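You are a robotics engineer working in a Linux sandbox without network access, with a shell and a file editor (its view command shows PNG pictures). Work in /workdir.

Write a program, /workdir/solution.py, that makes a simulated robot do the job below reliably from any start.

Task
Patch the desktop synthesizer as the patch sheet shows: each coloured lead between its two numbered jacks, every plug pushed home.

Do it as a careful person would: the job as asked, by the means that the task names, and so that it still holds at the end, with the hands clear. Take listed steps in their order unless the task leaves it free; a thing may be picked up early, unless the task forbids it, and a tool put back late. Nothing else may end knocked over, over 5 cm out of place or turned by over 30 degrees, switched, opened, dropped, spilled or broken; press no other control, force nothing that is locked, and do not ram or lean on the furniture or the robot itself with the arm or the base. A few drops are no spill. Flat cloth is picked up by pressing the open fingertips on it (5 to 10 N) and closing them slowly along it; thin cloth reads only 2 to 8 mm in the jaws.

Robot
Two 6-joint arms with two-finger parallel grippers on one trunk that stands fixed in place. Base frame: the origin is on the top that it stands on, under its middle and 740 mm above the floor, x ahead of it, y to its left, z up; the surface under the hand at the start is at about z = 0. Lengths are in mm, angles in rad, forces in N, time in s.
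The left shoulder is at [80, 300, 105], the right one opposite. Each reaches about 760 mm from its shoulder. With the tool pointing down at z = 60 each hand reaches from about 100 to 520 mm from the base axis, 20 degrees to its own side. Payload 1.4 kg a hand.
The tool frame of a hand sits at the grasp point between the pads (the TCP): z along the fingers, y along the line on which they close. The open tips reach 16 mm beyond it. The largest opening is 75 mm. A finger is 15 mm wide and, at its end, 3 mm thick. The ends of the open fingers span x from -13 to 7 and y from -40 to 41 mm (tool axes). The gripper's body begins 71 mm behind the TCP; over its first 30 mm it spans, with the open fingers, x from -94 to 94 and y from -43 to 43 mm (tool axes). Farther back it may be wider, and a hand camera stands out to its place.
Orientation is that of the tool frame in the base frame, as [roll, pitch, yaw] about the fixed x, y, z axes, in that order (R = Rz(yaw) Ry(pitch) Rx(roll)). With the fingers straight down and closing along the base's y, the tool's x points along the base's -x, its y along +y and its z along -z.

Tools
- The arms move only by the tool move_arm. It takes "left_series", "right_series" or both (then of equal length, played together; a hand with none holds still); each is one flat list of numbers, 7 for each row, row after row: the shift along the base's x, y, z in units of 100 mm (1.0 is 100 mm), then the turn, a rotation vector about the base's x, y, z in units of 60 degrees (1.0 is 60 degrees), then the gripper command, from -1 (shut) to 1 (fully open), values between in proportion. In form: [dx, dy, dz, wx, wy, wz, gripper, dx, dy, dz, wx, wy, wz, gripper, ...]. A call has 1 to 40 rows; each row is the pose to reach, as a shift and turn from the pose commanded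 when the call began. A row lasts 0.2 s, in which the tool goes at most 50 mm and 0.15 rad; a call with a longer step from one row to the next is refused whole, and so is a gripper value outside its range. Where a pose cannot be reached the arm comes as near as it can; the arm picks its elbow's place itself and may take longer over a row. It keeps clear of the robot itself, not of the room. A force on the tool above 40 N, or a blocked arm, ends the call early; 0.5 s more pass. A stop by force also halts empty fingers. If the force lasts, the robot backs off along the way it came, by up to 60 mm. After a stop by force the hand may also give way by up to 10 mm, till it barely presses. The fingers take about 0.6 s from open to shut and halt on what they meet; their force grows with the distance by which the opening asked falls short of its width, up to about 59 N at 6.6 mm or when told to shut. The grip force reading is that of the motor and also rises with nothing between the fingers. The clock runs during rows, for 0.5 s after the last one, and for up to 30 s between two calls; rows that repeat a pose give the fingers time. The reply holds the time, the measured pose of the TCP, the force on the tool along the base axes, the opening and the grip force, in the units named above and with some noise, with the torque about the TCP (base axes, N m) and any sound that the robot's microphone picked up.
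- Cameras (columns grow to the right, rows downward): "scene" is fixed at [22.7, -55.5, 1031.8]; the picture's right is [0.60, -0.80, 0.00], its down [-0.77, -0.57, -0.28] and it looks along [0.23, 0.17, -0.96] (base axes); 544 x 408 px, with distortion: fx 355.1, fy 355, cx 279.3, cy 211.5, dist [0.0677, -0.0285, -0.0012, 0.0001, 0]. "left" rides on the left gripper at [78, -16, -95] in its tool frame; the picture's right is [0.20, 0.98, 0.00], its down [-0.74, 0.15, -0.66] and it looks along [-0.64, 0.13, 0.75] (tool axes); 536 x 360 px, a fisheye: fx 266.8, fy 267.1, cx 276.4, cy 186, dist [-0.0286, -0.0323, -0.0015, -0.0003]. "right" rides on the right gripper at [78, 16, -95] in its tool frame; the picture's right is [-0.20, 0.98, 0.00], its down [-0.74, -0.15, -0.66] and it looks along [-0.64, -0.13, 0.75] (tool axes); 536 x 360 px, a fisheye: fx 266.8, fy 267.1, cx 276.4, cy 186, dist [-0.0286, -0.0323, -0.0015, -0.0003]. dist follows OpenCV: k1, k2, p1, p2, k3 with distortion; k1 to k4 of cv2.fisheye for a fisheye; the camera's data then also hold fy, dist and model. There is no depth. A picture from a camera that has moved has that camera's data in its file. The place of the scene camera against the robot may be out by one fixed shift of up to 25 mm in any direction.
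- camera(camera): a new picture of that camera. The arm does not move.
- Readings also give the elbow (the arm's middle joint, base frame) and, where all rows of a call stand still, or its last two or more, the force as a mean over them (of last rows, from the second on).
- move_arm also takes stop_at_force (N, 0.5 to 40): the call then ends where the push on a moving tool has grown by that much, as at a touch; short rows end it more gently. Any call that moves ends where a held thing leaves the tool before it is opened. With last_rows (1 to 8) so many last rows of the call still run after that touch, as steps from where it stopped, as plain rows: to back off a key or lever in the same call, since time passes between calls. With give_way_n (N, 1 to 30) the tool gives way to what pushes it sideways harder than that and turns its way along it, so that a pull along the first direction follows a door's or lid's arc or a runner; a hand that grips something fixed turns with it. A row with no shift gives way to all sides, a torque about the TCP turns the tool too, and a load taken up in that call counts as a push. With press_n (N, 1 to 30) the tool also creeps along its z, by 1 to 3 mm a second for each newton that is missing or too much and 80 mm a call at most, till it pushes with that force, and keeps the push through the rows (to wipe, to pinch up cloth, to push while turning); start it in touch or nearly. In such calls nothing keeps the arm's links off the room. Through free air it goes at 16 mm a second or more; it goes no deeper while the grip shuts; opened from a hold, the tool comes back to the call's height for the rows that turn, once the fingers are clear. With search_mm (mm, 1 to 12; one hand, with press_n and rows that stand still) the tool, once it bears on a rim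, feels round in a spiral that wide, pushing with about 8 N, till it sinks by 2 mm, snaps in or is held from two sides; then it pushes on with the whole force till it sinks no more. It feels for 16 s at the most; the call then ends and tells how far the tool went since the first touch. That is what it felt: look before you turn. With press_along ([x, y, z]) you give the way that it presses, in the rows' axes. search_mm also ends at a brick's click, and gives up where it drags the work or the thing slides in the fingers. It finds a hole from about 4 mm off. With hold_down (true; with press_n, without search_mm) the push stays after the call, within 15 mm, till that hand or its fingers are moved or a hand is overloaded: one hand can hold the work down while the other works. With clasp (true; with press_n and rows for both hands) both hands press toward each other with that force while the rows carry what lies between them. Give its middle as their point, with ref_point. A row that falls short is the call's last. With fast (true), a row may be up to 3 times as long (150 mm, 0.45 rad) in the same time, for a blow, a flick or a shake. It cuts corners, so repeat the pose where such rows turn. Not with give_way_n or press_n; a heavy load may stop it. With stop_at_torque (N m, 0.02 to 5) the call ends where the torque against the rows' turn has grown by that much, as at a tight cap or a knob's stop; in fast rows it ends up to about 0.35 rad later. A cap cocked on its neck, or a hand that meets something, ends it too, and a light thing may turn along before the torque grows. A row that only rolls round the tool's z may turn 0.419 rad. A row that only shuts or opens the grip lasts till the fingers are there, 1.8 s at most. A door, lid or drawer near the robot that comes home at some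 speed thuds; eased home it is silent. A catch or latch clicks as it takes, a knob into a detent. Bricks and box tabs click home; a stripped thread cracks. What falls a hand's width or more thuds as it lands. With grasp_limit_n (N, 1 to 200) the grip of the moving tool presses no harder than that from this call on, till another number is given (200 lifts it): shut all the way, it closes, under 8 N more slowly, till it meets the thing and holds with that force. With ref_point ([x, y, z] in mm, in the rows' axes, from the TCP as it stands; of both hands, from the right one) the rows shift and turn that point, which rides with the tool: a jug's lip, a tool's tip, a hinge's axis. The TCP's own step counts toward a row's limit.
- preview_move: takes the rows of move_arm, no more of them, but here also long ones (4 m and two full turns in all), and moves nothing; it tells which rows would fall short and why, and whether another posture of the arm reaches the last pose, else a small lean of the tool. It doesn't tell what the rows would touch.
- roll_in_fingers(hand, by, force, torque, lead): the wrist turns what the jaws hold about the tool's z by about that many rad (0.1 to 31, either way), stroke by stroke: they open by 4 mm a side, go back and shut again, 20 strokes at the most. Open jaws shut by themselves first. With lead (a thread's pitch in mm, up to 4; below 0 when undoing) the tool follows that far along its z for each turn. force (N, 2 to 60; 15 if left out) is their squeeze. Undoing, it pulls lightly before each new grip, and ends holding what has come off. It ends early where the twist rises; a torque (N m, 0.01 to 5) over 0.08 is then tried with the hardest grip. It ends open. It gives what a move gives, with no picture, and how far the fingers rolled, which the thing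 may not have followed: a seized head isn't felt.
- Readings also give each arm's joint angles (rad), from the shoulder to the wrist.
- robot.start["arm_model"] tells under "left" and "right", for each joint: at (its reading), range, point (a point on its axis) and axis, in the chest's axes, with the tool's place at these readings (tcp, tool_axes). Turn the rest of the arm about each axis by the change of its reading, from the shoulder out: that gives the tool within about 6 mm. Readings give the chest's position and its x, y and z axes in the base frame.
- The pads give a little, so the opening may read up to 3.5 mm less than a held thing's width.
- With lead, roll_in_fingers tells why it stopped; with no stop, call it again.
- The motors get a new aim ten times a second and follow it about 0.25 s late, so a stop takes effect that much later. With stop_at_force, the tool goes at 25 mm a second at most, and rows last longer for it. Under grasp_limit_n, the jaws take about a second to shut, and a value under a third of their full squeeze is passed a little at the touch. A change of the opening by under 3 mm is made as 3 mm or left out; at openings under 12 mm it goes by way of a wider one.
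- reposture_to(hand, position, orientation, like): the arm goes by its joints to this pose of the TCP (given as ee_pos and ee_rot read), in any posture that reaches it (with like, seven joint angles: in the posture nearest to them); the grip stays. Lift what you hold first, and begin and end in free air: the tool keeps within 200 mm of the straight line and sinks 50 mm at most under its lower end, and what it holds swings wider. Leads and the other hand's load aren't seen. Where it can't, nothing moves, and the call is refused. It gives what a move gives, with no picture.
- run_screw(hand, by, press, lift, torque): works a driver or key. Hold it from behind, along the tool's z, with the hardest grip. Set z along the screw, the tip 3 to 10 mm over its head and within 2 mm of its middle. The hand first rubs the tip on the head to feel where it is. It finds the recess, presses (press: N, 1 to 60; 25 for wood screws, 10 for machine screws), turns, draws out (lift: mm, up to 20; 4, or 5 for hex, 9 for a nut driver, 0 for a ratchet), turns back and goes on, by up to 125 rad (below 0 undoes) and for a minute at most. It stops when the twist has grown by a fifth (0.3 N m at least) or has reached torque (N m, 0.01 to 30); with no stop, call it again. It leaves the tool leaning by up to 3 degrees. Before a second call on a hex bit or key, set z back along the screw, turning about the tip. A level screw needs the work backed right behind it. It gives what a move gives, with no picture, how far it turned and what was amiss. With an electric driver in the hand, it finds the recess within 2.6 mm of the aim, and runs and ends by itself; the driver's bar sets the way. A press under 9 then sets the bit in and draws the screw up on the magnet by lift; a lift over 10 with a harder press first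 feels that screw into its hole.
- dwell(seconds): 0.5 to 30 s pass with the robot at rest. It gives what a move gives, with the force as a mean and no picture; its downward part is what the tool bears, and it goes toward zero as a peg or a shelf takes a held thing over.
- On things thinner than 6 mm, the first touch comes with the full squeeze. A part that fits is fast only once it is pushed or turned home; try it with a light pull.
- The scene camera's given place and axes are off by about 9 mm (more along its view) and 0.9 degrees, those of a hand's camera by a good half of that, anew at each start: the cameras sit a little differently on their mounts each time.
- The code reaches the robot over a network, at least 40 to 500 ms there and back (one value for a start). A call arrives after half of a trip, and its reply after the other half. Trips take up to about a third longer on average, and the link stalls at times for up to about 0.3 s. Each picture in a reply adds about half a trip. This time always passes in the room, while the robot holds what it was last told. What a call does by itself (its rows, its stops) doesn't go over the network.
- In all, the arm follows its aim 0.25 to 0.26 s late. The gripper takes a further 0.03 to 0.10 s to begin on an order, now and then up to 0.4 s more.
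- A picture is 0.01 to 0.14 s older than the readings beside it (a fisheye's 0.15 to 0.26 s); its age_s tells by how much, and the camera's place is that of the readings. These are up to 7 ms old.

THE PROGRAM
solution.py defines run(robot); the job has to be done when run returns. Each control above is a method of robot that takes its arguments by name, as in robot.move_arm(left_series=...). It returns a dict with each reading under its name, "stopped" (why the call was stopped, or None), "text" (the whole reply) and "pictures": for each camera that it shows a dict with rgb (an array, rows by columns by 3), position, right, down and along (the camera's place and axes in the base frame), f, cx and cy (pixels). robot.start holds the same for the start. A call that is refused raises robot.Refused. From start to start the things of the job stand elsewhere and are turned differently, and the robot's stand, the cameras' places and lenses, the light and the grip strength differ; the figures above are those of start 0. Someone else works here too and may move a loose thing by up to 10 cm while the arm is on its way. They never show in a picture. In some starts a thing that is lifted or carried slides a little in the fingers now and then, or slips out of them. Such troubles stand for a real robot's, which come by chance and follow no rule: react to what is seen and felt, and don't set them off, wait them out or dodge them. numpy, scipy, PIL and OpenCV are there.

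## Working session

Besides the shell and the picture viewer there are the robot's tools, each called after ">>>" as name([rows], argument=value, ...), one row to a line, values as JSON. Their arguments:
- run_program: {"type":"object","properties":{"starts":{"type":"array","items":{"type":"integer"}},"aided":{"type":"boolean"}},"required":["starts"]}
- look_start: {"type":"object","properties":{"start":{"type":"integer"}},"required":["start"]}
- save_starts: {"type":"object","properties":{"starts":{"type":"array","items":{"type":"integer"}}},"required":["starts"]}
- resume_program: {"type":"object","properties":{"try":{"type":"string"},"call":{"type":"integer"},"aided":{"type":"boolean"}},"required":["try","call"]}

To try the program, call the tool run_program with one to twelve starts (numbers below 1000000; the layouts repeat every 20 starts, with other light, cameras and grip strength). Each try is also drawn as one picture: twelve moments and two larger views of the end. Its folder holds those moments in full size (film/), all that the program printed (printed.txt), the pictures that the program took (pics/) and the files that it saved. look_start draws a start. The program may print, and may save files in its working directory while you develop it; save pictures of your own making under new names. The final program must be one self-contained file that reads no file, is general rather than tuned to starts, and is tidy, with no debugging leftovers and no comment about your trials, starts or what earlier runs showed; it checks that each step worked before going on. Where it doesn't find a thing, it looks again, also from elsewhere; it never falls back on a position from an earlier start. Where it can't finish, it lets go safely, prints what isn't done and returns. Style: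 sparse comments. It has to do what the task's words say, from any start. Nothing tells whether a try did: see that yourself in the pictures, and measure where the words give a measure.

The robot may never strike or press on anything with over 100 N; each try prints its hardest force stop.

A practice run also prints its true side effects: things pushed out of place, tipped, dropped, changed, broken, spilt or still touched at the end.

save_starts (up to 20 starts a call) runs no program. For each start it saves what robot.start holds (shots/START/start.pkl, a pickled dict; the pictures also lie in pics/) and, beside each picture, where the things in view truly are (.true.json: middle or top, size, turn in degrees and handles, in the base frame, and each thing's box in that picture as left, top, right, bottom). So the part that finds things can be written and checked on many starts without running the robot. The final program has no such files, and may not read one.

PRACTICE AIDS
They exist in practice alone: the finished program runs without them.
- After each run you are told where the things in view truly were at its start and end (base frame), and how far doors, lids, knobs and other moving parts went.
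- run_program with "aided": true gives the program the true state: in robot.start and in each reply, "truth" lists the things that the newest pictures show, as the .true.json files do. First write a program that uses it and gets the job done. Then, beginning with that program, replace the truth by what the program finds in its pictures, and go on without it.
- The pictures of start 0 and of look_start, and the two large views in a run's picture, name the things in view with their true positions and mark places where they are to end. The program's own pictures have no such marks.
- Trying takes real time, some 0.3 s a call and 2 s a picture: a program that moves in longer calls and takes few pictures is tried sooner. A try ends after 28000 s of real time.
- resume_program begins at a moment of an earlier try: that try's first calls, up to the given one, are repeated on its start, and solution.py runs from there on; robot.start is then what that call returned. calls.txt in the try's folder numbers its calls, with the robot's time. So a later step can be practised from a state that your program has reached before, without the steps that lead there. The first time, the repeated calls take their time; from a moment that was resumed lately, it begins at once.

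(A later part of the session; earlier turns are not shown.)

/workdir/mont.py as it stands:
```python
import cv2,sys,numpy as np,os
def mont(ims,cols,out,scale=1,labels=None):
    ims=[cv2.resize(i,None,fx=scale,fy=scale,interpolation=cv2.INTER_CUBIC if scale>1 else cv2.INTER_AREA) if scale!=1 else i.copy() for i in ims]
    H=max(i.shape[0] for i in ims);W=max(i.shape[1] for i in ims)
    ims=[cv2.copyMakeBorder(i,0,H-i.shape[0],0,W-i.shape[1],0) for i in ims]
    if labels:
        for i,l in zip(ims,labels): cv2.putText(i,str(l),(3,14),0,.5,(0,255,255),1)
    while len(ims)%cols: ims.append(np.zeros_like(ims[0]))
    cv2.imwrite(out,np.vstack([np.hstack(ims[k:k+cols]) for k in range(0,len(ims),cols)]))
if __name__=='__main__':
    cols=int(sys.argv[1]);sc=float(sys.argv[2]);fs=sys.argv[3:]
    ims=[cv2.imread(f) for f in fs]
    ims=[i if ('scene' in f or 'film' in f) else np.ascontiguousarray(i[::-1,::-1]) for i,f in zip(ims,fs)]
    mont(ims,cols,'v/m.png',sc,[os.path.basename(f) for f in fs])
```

>>> run_program(starts=[73,74])

```text
start 73: the program ran to its end; ended at 965 s after 773 calls; force stops 0; side effects: none; picture: runs/023_start73/film.png
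truly, at the start (base frame, mm): red patch lead middle [374.0, 515.0, 11.0]; red patch plug middle [210.0, 525.0, 15.0], turned 90.0 degrees; red patch plug middle [285.0, 499.0, 15.0], turned 90.0 degrees; yellow patch lead middle [374.0, 457.0, 11.0]; yellow patch plug middle [210.0, 467.0, 15.0], turned 90.0 degrees; yellow patch plug middle [285.0, 441.0, 15.0], turned 90.0 degrees; green patch lead middle [374.0, 399.0, 11.0]; green patch plug middle [210.0, 409.0, 15.0], turned 90.0 degrees; green patch plug middle [285.0, 383.0, 15.0], turned 90.0 degrees; blue patch lead middle [374.0, 341.0, 11.0]; blue patch plug middle [210.0, 351.0, 15.0], turned 90.0 degrees; blue patch plug middle [285.0, 325.0, 15.0], turned 90.0 degrees; orange patch lead middle [370.0, -170.0, 11.0]; orange patch plug middle [206.0, -162.0, 15.0], turned 91.0 degrees; orange patch plug middle [281.0, -187.0, 15.0], turned 91.0 degrees; purple patch lead middle [371.0, -240.0, 11.0]
truly, at the end (base frame, mm): red patch lead middle [333.0, 279.0, 141.0]; red patch plug middle [297.0, 207.0, 56.0], turned 58.0 degrees; red patch plug middle [297.0, 249.0, 56.0], turned 96.0 degrees; yellow patch lead middle [266.0, 262.0, 147.0]; yellow patch plug middle [243.0, 165.0, 56.0], turned 112.0 degrees; yellow patch plug middle [243.0, 249.0, 56.0], turned 115.0 degrees; green patch lead middle [305.0, 195.0, 130.0]; green patch plug middle [297.0, 81.0, 56.0], turned 98.0 degrees; green patch plug middle [243.0, 207.0, 56.0], turned 95.0 degrees; blue patch lead middle [290.0, 103.0, 154.0]; blue patch plug middle [243.0, 81.0, 56.0], turned 131.0 degrees; blue patch plug middle [243.0, 123.0, 56.0], turned 114.0 degrees; orange patch lead middle [331.0, -4.0, 146.0]; orange patch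 plug middle [243.0, 39.0, 56.0], turned 66.0 degrees; orange patch plug middle [297.0, -3.0, 56.0], turned 101.0 degrees; purple patch lead middle [310.0, 89.0, 146.0]

start 74: the program ran to its end; ended at 1190 s after 930 calls; force stops 1, the hardest at 40 N; side effects: none; picture: runs/023_start74/film.png
truly, at the start (base frame, mm): red patch lead middle [363.0, 413.0, 11.0]; red patch plug middle [199.0, 425.0, 15.0], turned 89.0 degrees; red patch plug middle [274.0, 399.0, 15.0], turned 89.0 degrees; yellow patch lead middle [362.0, 356.0, 11.0]; yellow patch plug middle [198.0, 367.0, 15.0], turned 89.0 degrees; yellow patch plug middle [273.0, 341.0, 15.0], turned 89.0 degrees; green patch lead middle [362.0, 297.0, 11.0]; green patch plug middle [198.0, 309.0, 15.0], turned 89.0 degrees; green patch plug middle [273.0, 283.0, 15.0], turned 89.0 degrees; blue patch lead middle [361.0, 240.0, 11.0]; blue patch plug middle [197.0, 251.0, 15.0], turned 89.0 degrees; blue patch plug middle [272.0, 225.0, 15.0], turned 89.0 degrees; orange patch lead middle [374.0, -245.0, 11.0]; orange patch plug middle [210.0, -235.0, 15.0], turned 90.0 degrees; orange patch plug middle [285.0, -261.0, 15.0], turned 90.0 degrees; purple patch lead middle [374.0, -315.0, 11.0]
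truly, at the end (base frame, mm): red patch lead middle [288.0, 172.0, 75.0]; red patch plug middle [297.0, 107.0, 56.0], turned 61.0 degrees; red patch plug middle [297.0, 149.0, 56.0], turned 113.0 degrees; yellow patch lead middle [273.0, 160.0, 143.0]; yellow patch plug middle [243.0, 65.0, 56.0], turned 95.0 degrees; yellow patch plug middle [243.0, 149.0, 56.0], turned 97.0 degrees; green patch lead middle [301.0, 92.0, 143.0]; green patch plug middle [297.0, -19.0, 56.0], turned 99.0 degrees; green patch plug middle [243.0, 107.0, 56.0], turned 96.0 degrees; blue patch lead middle [291.0, 22.0, 145.0]; blue patch plug middle [243.0, -19.0, 56.0], turned 170.0 degrees; blue patch plug middle [243.0, 23.0, 56.0], turned 95.0 degrees; orange patch lead middle [337.0, -48.0, 106.0]; orange patch plug middle [243.0, -61.0, 56.0], turned 147.0 degrees; orange patch plug middle [297.0, -103.0, 56.0], turned -172.0 degrees; purple patch lead middle [311.0, -8.0, 144.0]
Setback with the orange lead at jack 14: its plug was not found
Setback with the orange lead at jack 14: the grasp missed
Setback with the orange lead at jack 14: the plug sits badly in the fingers
Setback with the orange lead at jack 14: the grasp missed
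```

View /workdir/runs/023_start74/film.png

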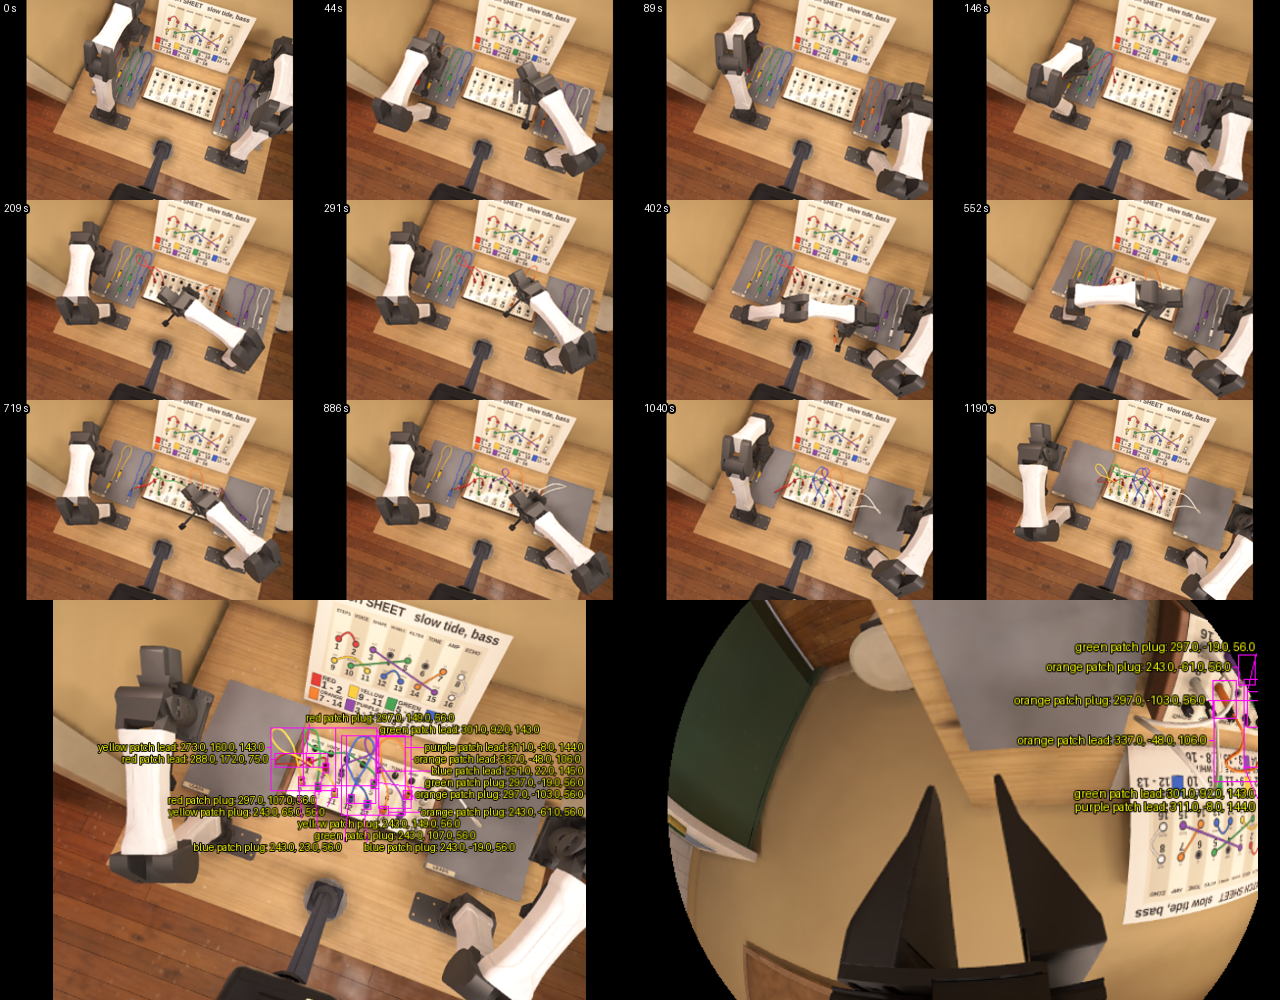

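```bash
cd /workdir && ls runs/023_start74 runs/023_start74/film && cp solution.py final_023.py && ls runs/023_start74/pics | wc -l; head -c 1500 runs/023_start74/calls.txt
```

```text
runs/023_start74:
calls.txt
film
film.png
pics
printed.txt
solution.py

runs/023_start74/film:
00_0s.png
01_44s.png
02_89s.png
03_146s.png
04_209s.png
05_291s.png
06_402s.png
07_552s.png
08_719s.png
09_886s.png
10_1040s.png
11_1190s.png
428
1 0.8 s reposture_to
2 3.0 s move_arm
3 3.8 s reposture_to
4 6.0 s move_arm
5 8.7 s move_arm
6 8.8 s camera
7 12.1 s move_arm
8 12.2 s camera
9 15.6 s move_arm
10 15.7 s camera
11 19.0 s move_arm
12 19.1 s camera
13 22.7 s move_arm
14 22.8 s camera
15 26.8 s move_arm
16 26.9 s camera
17 30.6 s move_arm
18 30.7 s camera
19 37.4 s move_arm
20 37.5 s camera
21 41.3 s move_arm
22 43.9 s move_arm
23 44.0 s camera
24 48.1 s move_arm
25 48.1 s camera
26 52.2 s move_arm
27 52.4 s camera
28 56.0 s move_arm
29 56.1 s camera
30 60.2 s move_arm
31 60.3 s camera
32 64.9 s move_arm
33 65.0 s camera
34 69.4 s move_arm
35 69.5 s camera
36 73.9 s move_arm
37 74.0 s camera
38 77.7 s camera
39 81.8 s move_arm
40 82.0 s camera
41 83.0 s preview_move
42 85.0 s move_arm
43 85.1 s camera
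44 87.1 s move_arm
45 87.2 s camera
46 87.5 s preview_move
47 89.2 s move_arm
48 91.2 s move_arm
49 92.8 s move_arm
50 94.4 s move_arm
51 94.5 s camera
52 95.1 s preview_move
53 99.0 s move_arm
54 99.1 s camera
55 101.4 s move_arm
56 101.5 s camera
57 102.0 s preview_move
58 104.2 s move_arm
59 104.3 s camera
60 106.0 s move_arm
61 107.6 s move_arm
62 111.2 s move_arm
63 111.4 s camera
64 112.6 s move_arm
65 115.4 s move_arm
66 115.5 s camera
67 117.5 s move_arm
68 118.8 s move_arm
69 120.0 s move_arm
70 121.2 s move_arm
71 122.4 s move_arm
72 122.5 s camera
73 124.6 s move_arm
74 124.7 s preview_move
75 126.3 s move_arm
76 128.1 s move_arm
77 130.3 s move_arm
78 130.5 s preview_move
79 132.9 s move_arm
80 133.0 s 
```

```bash
cd /workdir && cat runs/023_start74/printed.txt; ls runs/023_start74/pics | head -8; cat pk.py | head -30; grep camera runs/023_start74/calls.txt | awk '{print NR":"$2}' | tr '\n' ' ' | cut -c1-1200
```

```text
Setback with the orange lead at jack 14: its plug was not found
Setback with the orange lead at jack 14: the grasp missed
Setback with the orange lead at jack 14: the plug sits badly in the fingers
Setback with the orange lead at jack 14: the grasp missed
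000_left.json
000_left.png
000_right.json
000_right.png
000_scene.json
000_scene.png
007_left.json
007_left.png
# pk.py RUN cols scale [crop=..] [nomark] start:idx,idx,a-b ...
import sys,subprocess,pickle,glob,numpy as np,cv2
from mont import mont
run=sys.argv[1]; cols=int(sys.argv[2]); sc=float(sys.argv[3]); sel=sys.argv[4:]
crop=[list(map(int,a[5:].split(','))) for a in sel if a.startswith('crop=')]; nomark='nomark' in sel
ims=[];lab=[]
for a in [a for a in sel if ':' in a]:
    st,idx=a.split(':'); rd=f'runs/{run}_start{st}'; M={}
    try:
        f=open(rd+'/marks.pkl','rb')
        while True:
            n,p,c=pickle.load(f); M.setdefault(n,[]).append((p,c))
    except Exception: pass
    for i in [j for t in idx.split(',') for j in (range(int(t.split('-')[0]),int(t.split('-')[1])+1) if '-' in t else [int(t)])]:
        d=pickle.load(open(f'{rd}/d/{i:03d}.pkl','rb')); im=np.ascontiguousarray(d['pic']['rgb'][:,:,::-1]); H,W=im.shape[:2]; hand=d['side']!='scene'
        if hand: im=np.ascontiguousarray(im[::-1,::-1])
        x0,y0,x1,y1=crop[0] if crop and hand else (0,0,W,H) if hand else (120,60,460,330)
        k=sc if hand or not crop else sc*(crop[0][3]-crop[0][1])/270
        im=cv2.resize(im[y0:y1,x0:x1],None,fx=k,fy=k,interpolation=cv2.INTER_CUBIC if k>1 else cv2.INTER_AREA)
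        for p,c in ([] if nomark else M.get(i,[])):
            if len(p)>30 and 'all' not in sel: continue
            for u,v in p:
                if np.isfinite(u+v) and abs(u)+abs(v)<5000: cv2.circle(im,(int(((W-1-u-x0+.5)*sc-.5)*16),int(((H-1-v-y0+.5)*sc-.5)*16)),24,c[::-1],-1,cv2.LINE_AA,4)
        ims.append(im);lab.append(f"{st}:{i} {d['tag']}")
mont(ims,cols,'v/m.png',1,lab)
1:8.8 2:12.2 3:15.7 4:19.1 5:22.8 6:26.9 7:30.7 8:37.5 9:44.0 10:48.1 11:52.4 12:56.1 13:60.3 14:65.0 15:69.5 16:74.0 17:77.7 18:82.0 19:85.1 20:87.2 21:94.5 22:99.1 23:101.5 24:104.3 25:111.4 26:115.5 27:122.5 28:133.0 29:137.0 30:139.1 31:146.5 32:153.6 33:156.1 34:158.8 35:165.9 36:170.6 37:177.5 38:190.4 39:193.8 40:195.9 41:203.5 42:209.5 43:212.1 44:215.1 45:224.7 46:228.8 47:235.9 48:247.2 49:251.8 50:253.9 51:261.3 52:267.9 53:270.4 54:273.2 55:284.4 56:288.6 57:295.5 58:305.6 59:308.5 60:315.9 61:318.7 62:331.1 63:342.0 64:344.9 65:348.7 66:352.7 67:357.4 68:361.9 69:365.1 70:373.0 71:375.5 72:378.6 73:382.1 74:386.3 75:390.5 76:395.0 77:397.0 78:410.8 79:413.3 80:416.4 81:419.8 82:424.1 83:428.3 84:432.4 85:434.5 86:441.9 87:448.3 88:450.9 89:466.9 90:471.8 91:473.9 92:491.8 93:497.1 94:499.2 95:506.8 96:515.3 97:517.9 98:520.4 99:530.0 100:534.7 101:537.0 102:544.0 103:556.1 104:559.3 105:561.3 106:568.7 107:575.6 108:578.2 109:581.3 110:589.8 111:594.5 112:599.6 113:610.7 114:614.8 115:616.8 116:624.5 117:632.3 118:634.9 119:637.7 120:646.4 121:651.1 122:653.5 123:663.0 124:676.9 125:680.4 126:682.4 127:690.0 128:696.2 129:698.9 130:701.9 131:711.5 132:715.8 133:722.9 1
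```

```bash
cd /workdir && cat > fk.py <<'E'
# fk.py RUNDIR cols scale a-b,c : montage of a final build's own pictures
import sys,glob,cv2,numpy as np
from mont import mont
rd='runs/'+sys.argv[1]; F=sorted(glob.glob(rd+'/pics/*.png'),key=lambda f:int(f.split('/')[-1].split('_')[0]))[3:]
ims=[];lab=[]
for i in [j for t in sys.argv[4].split(',') for j in (range(int(t.split('-')[0]),int(t.split('-')[1])+1) if '-' in t else [int(t)])]:
    f=F[i-1] if i>0 else F[i]; im=cv2.imread(f)[::-1,::-1]; k=float(sys.argv[3])
    ims.append(cv2.resize(im,None,fx=k,fy=k,interpolation=cv2.INTER_AREA if k<1 else cv2.INTER_CUBIC)); lab.append(f'{i} '+f.split('/')[-1][:-4])
mont(ims,int(sys.argv[2]),'v/m.png',1,lab)
E
python fk.py 023_start74 4 0.7 41-48,55-62
```

```text
(no output)
```

View /workdir/v/m.png

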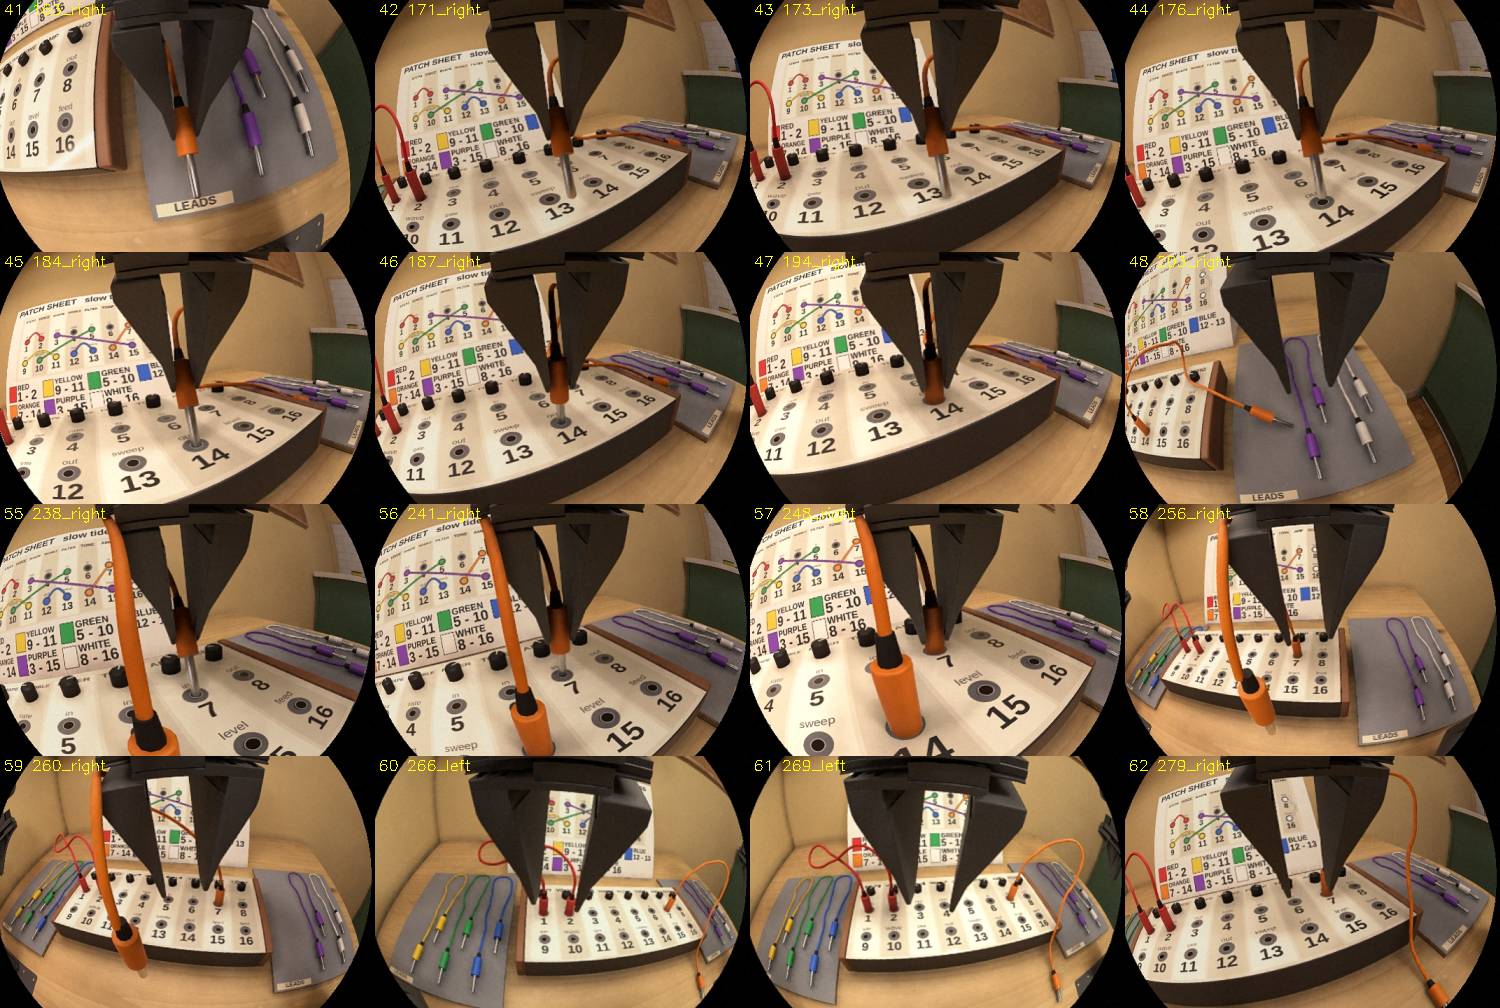

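```bash
cd /workdir && grep -n "VARIANT" old_p3_022.py; for d in runs/022_start*; do echo $d $(grep -m1 variant $d/log.txt) $(grep -c SNAG $d/log.txt) $(grep -E "PICK orange|IN orange|SETBACK orange" $d/log.txt | sed -e 's/^\[[0-9.]*\]//' | cut -c1-60 | tr '\n' '|'); done
```

```text
296:                return view.eye, alike[np.argmax(x) if JACKS[jack][0] > 0 and dbg.VARIANT == 0 else np.argmin(abs(y))]
792:                skew = dbg.VARIANT * (JACKS[self.patch[colour][0]][1] != JACKS[self.patch[colour][1]][1])
runs/022_start61 [0.0] variant 0 0 PICK orange 7 [ 24.3 -264.4 -36.1] 0 -1| IN orange 7 True| PICK orange 14 [ -51.3 -219.9 -35.2] 17 2| IN orange 14 True|
runs/022_start62 [0.0] variant 1 0 PICK orange 14 [ -51.7 -238.8 -32.3] 0 0| IN orange 14 True| PICK orange 7 [ 14. -261. -30.5] 37 -4| IN orange 7 True|
runs/022_start63 [0.0] variant 0 0 PICK orange 7 [ 26. -264.7 -36. ] -2 0| IN orange 7 True| PICK orange 14 [ -49.5 -220. -34.8] 12 8| IN orange 14 True|
runs/022_start64 [0.0] variant 1 0 PICK orange 14 [ -50.1 -238.3 -35.8] 0 0| IN orange 14 True| PICK orange 7 [ 16.8 -260.9 -33.8] 37 -3| SETBACK orange 7 the plug was drawn out| SETBACK orange 7 the plug sits badly in the fingers| PICK orange 7 [ -59.3 -268.8 -34.6] 30 0| IN orange 7 True|
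runs/022_start65 [0.0] variant 0 0 PICK orange 7 [ 25. -264.6 -36. ] 0 0| IN orange 7 True| PICK orange 14 [ -53.6 -223.5 -22.1] 10 25| IN orange 14 True|
runs/022_start66 [0.0] variant 1 0 PICK orange 14 [ -50.1 -237.9 -35.6] 0 1| IN orange 14 True| PICK orange 7 [ 5.3 -253.4 -26.6] 63 14| IN orange 7 True|
runs/022_start67 [0.0] variant 1 0 PICK orange 14 [ -50.1 -238.2 -35.5] 0 0| IN orange 14 True| PICK orange 7 [ 18.3 -260. -36. ] 38 0| SETBACK orange 7 the pin did not find the jack's mouth| PICK orange 7 [ -55.7 -268.1 -35. ] 28 1| IN orange 7 True|
runs/022_start68 [0.0] variant 0 0 PICK orange 7 [ 23.8 -264.8 -35.4] 0 -1| IN orange 7 True| PICK orange 14 [ -54.4 -223.6 -24.6] 11 24| SETBACK orange 14 the grasp missed| PICK orange 14 [ -51.9 -224.1 -35.6] 16 2| SETBACK orange 14 the grasp missed| PICK orange 14 [ -52. -222.6 -35. ] 18 2| IN orange 14 True|
runs/022_start69 [0.0] variant 0 0 PICK orange 7 [ 27.4 -264. -39.6] -1 0| IN orange 7 True| PICK orange 14 [ -52.5 -222.2 -26.3] 10 25| IN orange 14 True|
runs/022_start70 [0.0] variant 0 0 PICK orange 7 [ 28.5 -264. -41.2] 0 2| IN orange 7 True| PICK orange 14 [ -49.5 -219.8 -35.2] 14 13| SETBACK orange 14 the plug sits badly in the fingers| PICK orange 14 [ -19.3 -274.3 -38.4] 49 5| SETBACK orange 14 the plug was drawn out| SETBACK orange 14 the plug sits badly in the fingers| PICK orange 14 [ -43.3 -272. -43.6] 40 0| IN orange 14 True|
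runs/022_start71 [0.0] variant 1 0 PICK orange 14 [ -50.2 -238. -36.9] 0 0| IN orange 14 True| PICK orange 7 [ 6.2 -252.7 -26.1] 63 15| IN orange 7 True|
runs/022_start72 [0.0] variant 1 0 PICK orange 14 [ -50.4 -238.3 -35.2] -1 2| IN orange 14 True| PICK orange 7 [ 7.4 -248.7 -30.2] 62 9| IN orange 7 True|
```

```bash
cd /workdir
for s in 62 64 66 67 71 72; do n=$(awk '/PICK orange 7/{f=1} f&&/pic .* let/{print $3; exit}' runs/022_start$s/log.txt); m=$(awk '/PICK orange 7/{f=1} f&&/pic .* s orange/{print $3; exit}' runs/022_start$s/log.txt); echo -n "$s:$n,$m "; done > /tmp/sel; cat /tmp/sel; python pk.py 022 4 0.7 nomark $(cat /tmp/sel); grep -A12 "PICK orange 7" runs/022_start62/log.txt | head -1;  for s in 62 64 66 67 71 72; do awk '/PICK orange 7/{f=1} f&&/stance/{print} /IN orange 7/{exit}' runs/022_start$s/log.txt | tail -1; done
```

```text
62:59,60 64:74,75 66:58,59 67:108,109 71:55,56 72:56,57 [261.6] PICK orange 7 [  14.  -261.   -30.5] 37 -4
[285.4] stance [-16.  44.  29.] 0.55
[372.1] stance [-16.  43.  29.] 0.00
[286.9] stance [-16.   36.5  29. ] 0.01
[701.5] stance [-16.  42.  29.] 0.00
[348.3] stance [-16.   42.3  29. ] 0.04
[328.0] stance [-16.   33.1  29. ] 0.09
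```

View /workdir/v/m.png

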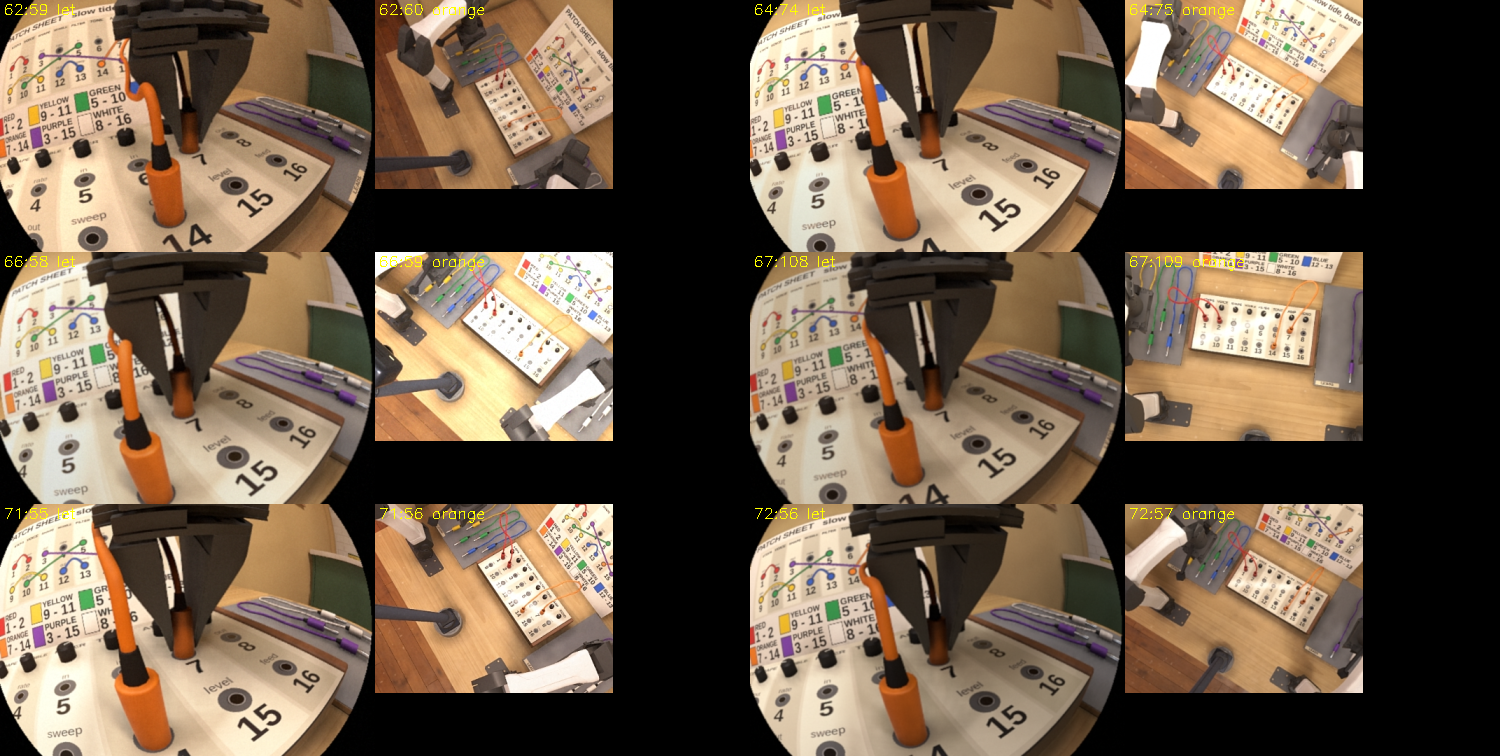

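```bash
cd /workdir && python fk.py 023_start74 3 0.95 48-54,57; cp v/m.png v/m1.png; sed -n '200,262p' runs/023_start74/calls.txt | awk '{printf "%s:%s:%s ", $1,$2,substr($4,1,4)}'; grep -n "" runs/023_start74/pics/231_right.json 2>/dev/null | head -3; ls runs/023_start74/film
```

```text
200:275.8:move 201:276.6:move 202:277.4:move 203:278.2:move 204:279.0:move 205:280.6:move 206:284.3:move 207:284.4:came 208:285.6:move 209:288.5:move 210:288.6:came 211:290.5:move 212:291.8:move 213:293.0:move 214:294.2:move 215:295.4:move 216:295.5:came 217:297.6:move 218:297.7:prev 219:299.3:move 220:301.4:move 221:303.8:move 222:303.9:prev 223:305.5:move 224:305.6:came 225:306.6:prev 226:308.4:move 227:308.5:came 228:309.5:prev 229:312.7:move 230:312.8:prev 231:312.9:prev 232:315.8:move 233:315.9:came 234:316.8:prev 235:318.6:move 236:318.7:came 237:319.9:prev 238:323.2:move 239:323.4:prev 240:324.9:move 241:325.0:prev 242:325.1:prev 243:328.3:move 244:331.0:move 245:331.1:came 246:332.8:move 247:332.9:prev 248:334.6:move 249:336.4:move 250:338.6:move 251:338.8:prev 252:341.9:move 253:342.0:came 254:344.9:move 255:344.9:came 256:348.6:move 257:348.7:came 258:349.9:prev 259:352.6:move 260:352.7:came 261:354.1:prev 262:357.3:move 00_0s.png
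01_44s.png
02_89s.png
03_146s.png
04_209s.png
05_291s.png
06_402s.png
07_552s.png
08_719s.png
09_886s.png
10_1040s.png
11_1190s.png
```

View /workdir/v/m.png

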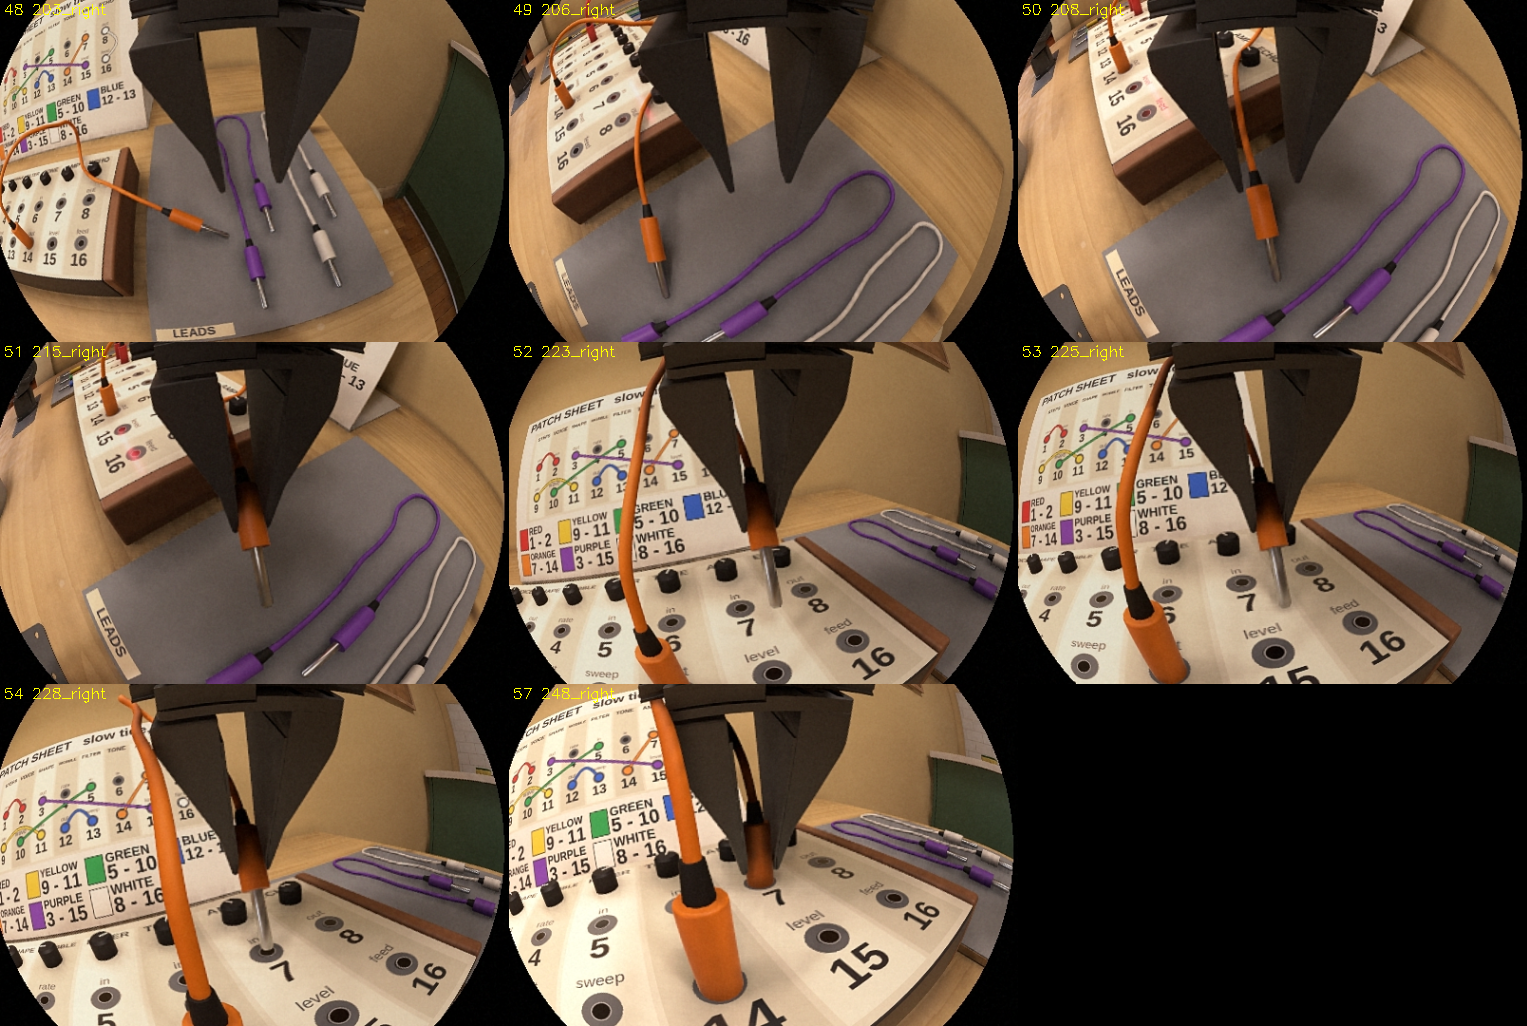

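```bash
cd /workdir && for r in 018 019 020 021; do for d in runs/${r}_start*; do echo ${d#runs/} $(grep -E "PICK orange|IN orange|SETBACK orange" $d/log.txt | sed -e 's/^\[[0-9.]*\]//' -e 's/orange //' -e 's/  */ /g' | cut -c1-48 | head -6 | tr '\n' '|'); done; done; for d in runs/022_start*; do echo ${d#runs/} $(grep -m1 variant $d/log.txt|cut -c7-) $(grep -E "PICK white|SETBACK white" $d/log.txt | sed -e 's/^\[[0-9.]*\]//' -e 's/white //' -e 's/  */ /g' | cut -c1-48 | head -6 | tr '\n' '|'); done
```

```text
018_start0 PICK 7 [ 27.6 -265.2 -39.9] -1 1| IN 7 True| PICK 14 [ -49.2 -220.6 -37.3] 20 7| IN 14 True|
018_start10 PICK 7 [ 29.3 -264.1 -42.2] 0 3| IN 7 True| PICK 14 [ -51. -217. -35.8] 23 4| IN 14 True|
018_start12 PICK 7 [ 25.7 -265.4 -37.5] -2 -1| IN 7 True| PICK 14 [ -49.7 -222. -33.8] 14 25| IN 14 True|
018_start2 PICK 7 [ 28.7 -264.3 -41.2] 0 3| IN 7 True| PICK 14 [ -46.5 -220.1 -42.2] 11 38| IN 14 False| PICK 14 [ -82.8 -111.5 -33.5] 41 7| SETBACK 14 its plug is not where it seemed|
018_start3 PICK 7 [ 28.5 -264.5 -39.2] -1 2| IN 7 True| PICK 14 [ -49.1 -221.4 -34.7] 13 23| IN 14 False| PICK 14 [-56.1 -71.1 6.7] -24 33| SETBACK 14 the grasp missed|
018_start4 PICK 7 [ 29.5 -264.3 -42.1] 0 4| IN 7 True| PICK 14 [ -48.8 -222.7 -36.3] 18 7| IN 14 False| IN 14 False| PICK 14 [ -81. -110.3 -35.8] 23 33|
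018_start5 PICK 7 [ 27.4 -264.3 -40. ] 0 0| IN 7 True| PICK 14 [ -48.3 -221.6 -38.4] 17 7| IN 14 True|
018_start8 PICK 7 [ 26.2 -264.8 -38.4] -1 1| IN 7 True| PICK 14 [ -46.9 -219.6 -36. ] 13 32| IN 14 True|
019_start21 PICK 7 [ 23.1 -265.3 -35.1] -1 -1| IN 7 True| PICK 14 [ -49.5 -221.8 -32.6] 21 -10| IN 14 True|
019_start22 PICK 7 [ 20.9 -265.4 -29.2] 1 -3| IN 7 True| PICK 14 [ -48.6 -223.5 -30. ] 19 -1| IN 14 True|
019_start23 PICK 7 [ 26. -264.4 -35.7] -1 0| IN 7 True| PICK 14 [ -49.3 -217.2 -34.8] 19 0| IN 14 True|
019_start24 PICK 7 [ 22.5 -265.4 -30.2] 1 -2| IN 7 True| PICK 14 [ -48. -223.2 -32.1] 20 -1| IN 14 True|
019_start25 PICK 7 [ 24. -264.8 -34.1] 0 0| IN 7 True| PICK 14 [ -47.6 -219.9 -33.4] 16 3| IN 14 True|
019_start26 PICK 7 [ 22.6 -264.8 -32.8] 1 -3| IN 7 True| PICK 14 [ -55.5 -219.5 -20. ] 17 24| SETBACK 14 the plug sits too crosswise in the f| PICK 14 [ -57.5 -248. -35. ] 37 0| IN 14 True|
019_start27 PICK 7 [ 24.4 -264.9 -35.6] 0 -2| IN 7 True| PICK 14 [ -48.9 -218.1 -36.4] 17 4| IN 14 True|
019_start28 PICK 7 [ 25.4 -264.2 -38.7] 0 0| IN 7 True| PICK 14 [ -48.8 -222. -35.7] 19 -8| SETBACK 14 the grasp missed| PICK 14 [ -52.3 -219.9 -26.3] 20 17| SETBACK 14 the grasp missed|
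019_start29 PICK 7 [ 26.1 -264.3 -37.7] -1 0| IN 7 True| PICK 14 [ -48.6 -219.8 -35.7] 16 3| IN 14 True|
019_start30 PICK 7 [ 28.4 -264.2 -40.4] 0 1| IN 7 True| PICK 14 [ -52.1 -221.2 -25.6] 11 26| IN 14 True|
019_start31 PICK 7 [ 25. -264.4 -35.9] 0 0| IN 7 True| PICK 14 [ -48.7 -222.2 -34.5] 17 2| SETBACK 14 the grasp missed| PICK 14 [ -54.7 -217.1 -33.9] 13 3| IN 14 True|
019_start32 PICK 7 [ 26.1 -264.8 -37.1] -1 0| IN 7 True| PICK 14 [ -51.1 -221.8 -23.6] 11 26| SETBACK 14 the plug sits too crosswise in the f| PICK 14 [ -53.3 -246.8 -36.8] 32 1| IN 14 True|
020_start10
021_start41 PICK 7 [ -50.5 -237.9 -37.5] 1 -1| IN 7 True| PICK 14 [ 20.2 -262.1 -36.4] 38 -4| IN 14 True|
021_start42 PICK 7 [ -52.1 -238.9 -31. ] 0 -6| IN 7 True| PICK 14 [ 16.6 -264. -30.1] 38 -5| IN 14 True|
021_start43 PICK 7 [ -50. -237.9 -35.9] -2 -1| IN 7 True| PICK 14 [ 24.8 -259.7 -34.8] 37 0| IN 14 True|
021_start44 PICK 7 [ -50.7 -239. -33.4] 0 0| IN 7 True| PICK 14 [ 17.9 -264.6 -29.7] 38 -4| IN 14 True|
021_start45 PICK 7 [ -50.4 -238.4 -36.9] -1 0| IN 7 True| PICK 14 [ 22.8 -260.5 -33.1] 39 2| IN 14 True|
021_start46 PICK 7 [ -50.3 -237.9 -37.6] -1 0| IN 7 True| PICK 14 [ 18. -262.9 -32.8] 37 -7| IN 14 True|
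021_start47 PICK 7 [ -50.2 -237.5 -35.6] 0 0| IN 7 True| PICK 14 [ 22.5 -260.8 -32.5] 39 2| IN 14 True|
021_start48 PICK 7 [ -50.8 -238.5 -34.8] -2 -2| IN 7 True| PICK 14 [ 19.4 -262.4 -33.2] 37 -4| IN 14 True|
021_start49 PICK 7 [ -49.3 -237.7 -36.8] -1 1| IN 7 True| PICK 14 [ 22.5 -260.4 -37.1] 37 0| IN 14 True|
021_start50 PICK 7 [ -50.5 -238.4 -35.3] 2 -2| IN 7 True| PICK 14 [ 19.9 -259.3 -35. ] 36 -3| IN 14 True|
021_start51 PICK 7 [ -49.5 -238.1 -35.7] -1 -1| IN 7 True| PICK 14 [ 20.3 -263.6 -33. ] 39 5| IN 14 True|
021_start52 PICK 7 [ -49.6 -238.3 -35. ] -3 8| IN 7 True| PICK 14 [ 22.1 -259.8 -36.9] 36 0| SETBACK 14 the plug was drawn out| IN 14 False| IN 14 True|
022_start61 variant 0 PICK 8 [ 24.6 -405.8 -34.5] 0 -2| PICK 16 [ -48.5 -340.4 -34.5] 55 7|
022_start62 variant 1 PICK 8 [ -51.5 -378.7 -32.1] 0 0| PICK 16 [ 17.1 -394.4 -30. ] 62 1|
022_start63 variant 0 PICK 8 [ 26.1 -407.6 -36.1] -1 0| PICK 16 [ -52. -346.4 -34.3] 55 7|
022_start64 variant 1 PICK 8 [ -49.9 -380.1 -34.7] 1 3| PICK 16 [ 19. -398.5 -34.3] 62 1|
022_start65 variant 0 PICK 8 [ 26.5 -406. -35.4] -1 0| SETBACK 8 the plug was drawn out| SETBACK 8 the plug sits badly in the fingers| PICK 8 [ 21.1 -412.9 -33.3] -7 5| PICK 16 [ -41.5 -316.9 -34.4] 53 7| SETBACK 16 the plug could not be brought to the|
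022_start66 variant 1 PICK 8 [ -50.8 -379.2 -35. ] 0 0| PICK 16 [ 20.1 -397.2 -34.2] 70 2|
022_start67 variant 1 PICK 8 [ -50.3 -379.9 -34.6] 0 1| PICK 16 [ 18.2 -399. -35.6] 64 0|
022_start68 variant 0 PICK 8 [ 23.3 -405.4 -36. ] -2 -3| PICK 16 [ -48.1 -341.8 -35.5] 51 0|
022_start69 variant 0 PICK 8 [ 27. -408.5 -39.2] 0 0| PICK 16 [ -52.6 -347.1 -38. ] 53 6|
022_start70 variant 0 PICK 8 [ 27.8 -408.7 -40.8] 1 1| PICK 16 [ -44.9 -342.5 -40.5] 55 5| SETBACK 16 the plug could not be brought to the| PICK 16 [ -63.3 -338.2 -39.4] 63 -5|
022_start71 variant 1 PICK 8 [ -49.7 -381. -36.6] 0 0| PICK 16 [ 22.4 -397. -35.3] 63 0|
022_start72 variant 1 PICK 8 [ -50.5 -379.5 -34.3] 0 5| PICK 16 [ 20.2 -397.4 -34.1] 63 0|
```

```bash
cd /workdir && for d in runs/021_start*; do echo ${d#runs/} $(grep -E "SNAG|SETBACK|pop|IN .* False" $d/log.txt | sed -e 's/  */ /g' | cut -c1-60 | head -9 | tr '\n' '|'); done; for s in 41 42 43 44 45 46 47 48 49 50 51 52; do m=$(awk '/PICK purple/{f=1} {if(!f && /pic .* r seek/) l=$3} f{print l; exit}' runs/021_start$s/log.txt); echo -n "$s:$m "; done > /tmp/sel; cat /tmp/sel; python pk.py 021 4 0.7 nomark $(cat /tmp/sel)
```

```text
021_start41 [776.1] SETBACK blue 12 the pin did not find the jack's mout|
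021_start42 [421.3] SETBACK green 5 the plug was drawn out|[636.9] IN purple 3 False|[636.9] SETBACK purple 3 the jack is out of reach|[647.3] SETBACK purple 3 the jack is out of reach|[658.3] SETBACK purple 3 the jack is out of reach|[669.1] SETBACK purple 3 the jack is out of reach|[677.8] SETBACK purple 3 the jack is out of reach|
021_start43 [756.5] SETBACK white 8 its plug lies out of reach|[775.6] SETBACK white 8 its plug is not where it seemed|[800.2] SETBACK white 8 its plug lies out of reach|[863.0] SETBACK white 8 its plug was not found|[877.5] SETBACK white 16 its plug lies out of reach|[906.4] SETBACK white 16 its plug is not where it seemed|
021_start44 [606.4] SETBACK purple 3 out of reach|[655.7] SETBACK purple 3 the grasp missed|[667.5] SETBACK purple 3 its plug lies out of reach|[677.8] SETBACK purple 3 its plug lies out of reach|[704.1] SETBACK purple 3 the grasp missed|[727.4] SETBACK purple 3 the grasp missed|
021_start45 [715.3] SETBACK blue 12 the plug was drawn out|[721.8] SETBACK blue 12 the plug sits too crosswise in the f|[839.6] SETBACK blue 13 the plug was drawn out|[968.3] SETBACK yellow 11 the plug could not be brought to t|[1005.7] SETBACK yellow 11 the plug could not be brought to |
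021_start46 [737.6] SETBACK blue 12 the plug was drawn out|[819.7] SETBACK blue 12 the plug was drawn out|[924.9] SETBACK blue 12 the plug was drawn out|[1007.6] SETBACK blue 12 the plug was drawn out|[1007.6] SETBACK blue 12 the plug could not be brought to th|[1124.7] SETBACK blue 12 the pin did not find the jack's mou|
021_start47 [723.1] IN blue 12 False|[731.5] IN blue 12 False|[797.8] SETBACK blue 13 its plug is not where it seemed|[819.1] SETBACK blue 13 its plug is not where it seemed|[851.0] SETBACK blue 13 its plug is not where it seemed|[887.3] SETBACK blue 13 its plug is not where it seemed|[919.6] SETBACK blue 13 its plug was not found|[1038.0] SETBACK yellow 11 the plug was drawn out|
021_start48 [764.7] SETBACK blue 12 the plug was drawn out|[834.9] SETBACK blue 12 the plug was drawn out|[842.2] SETBACK blue 12 the plug sits too crosswise in the f|
021_start49
021_start50
021_start51 [705.1] SETBACK blue 12 the plug was drawn out|[733.9] SETBACK blue 12 the plug was drawn out|[810.5] SETBACK blue 12 the plug was drawn out|[810.5] SETBACK blue 12 the plug could not be brought to the|[891.4] SETBACK blue 13 the grasp missed|[919.4] SETBACK blue 13 the plug sits too crosswise in the f|
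021_start52 [363.2] SETBACK orange 14 the plug was drawn out|[440.0] IN orange 14 False|
41:82 42:86 43:80 44:78 45:80 46:78 47:81 48:83 49:83 50:81 51:82 52:98 
```

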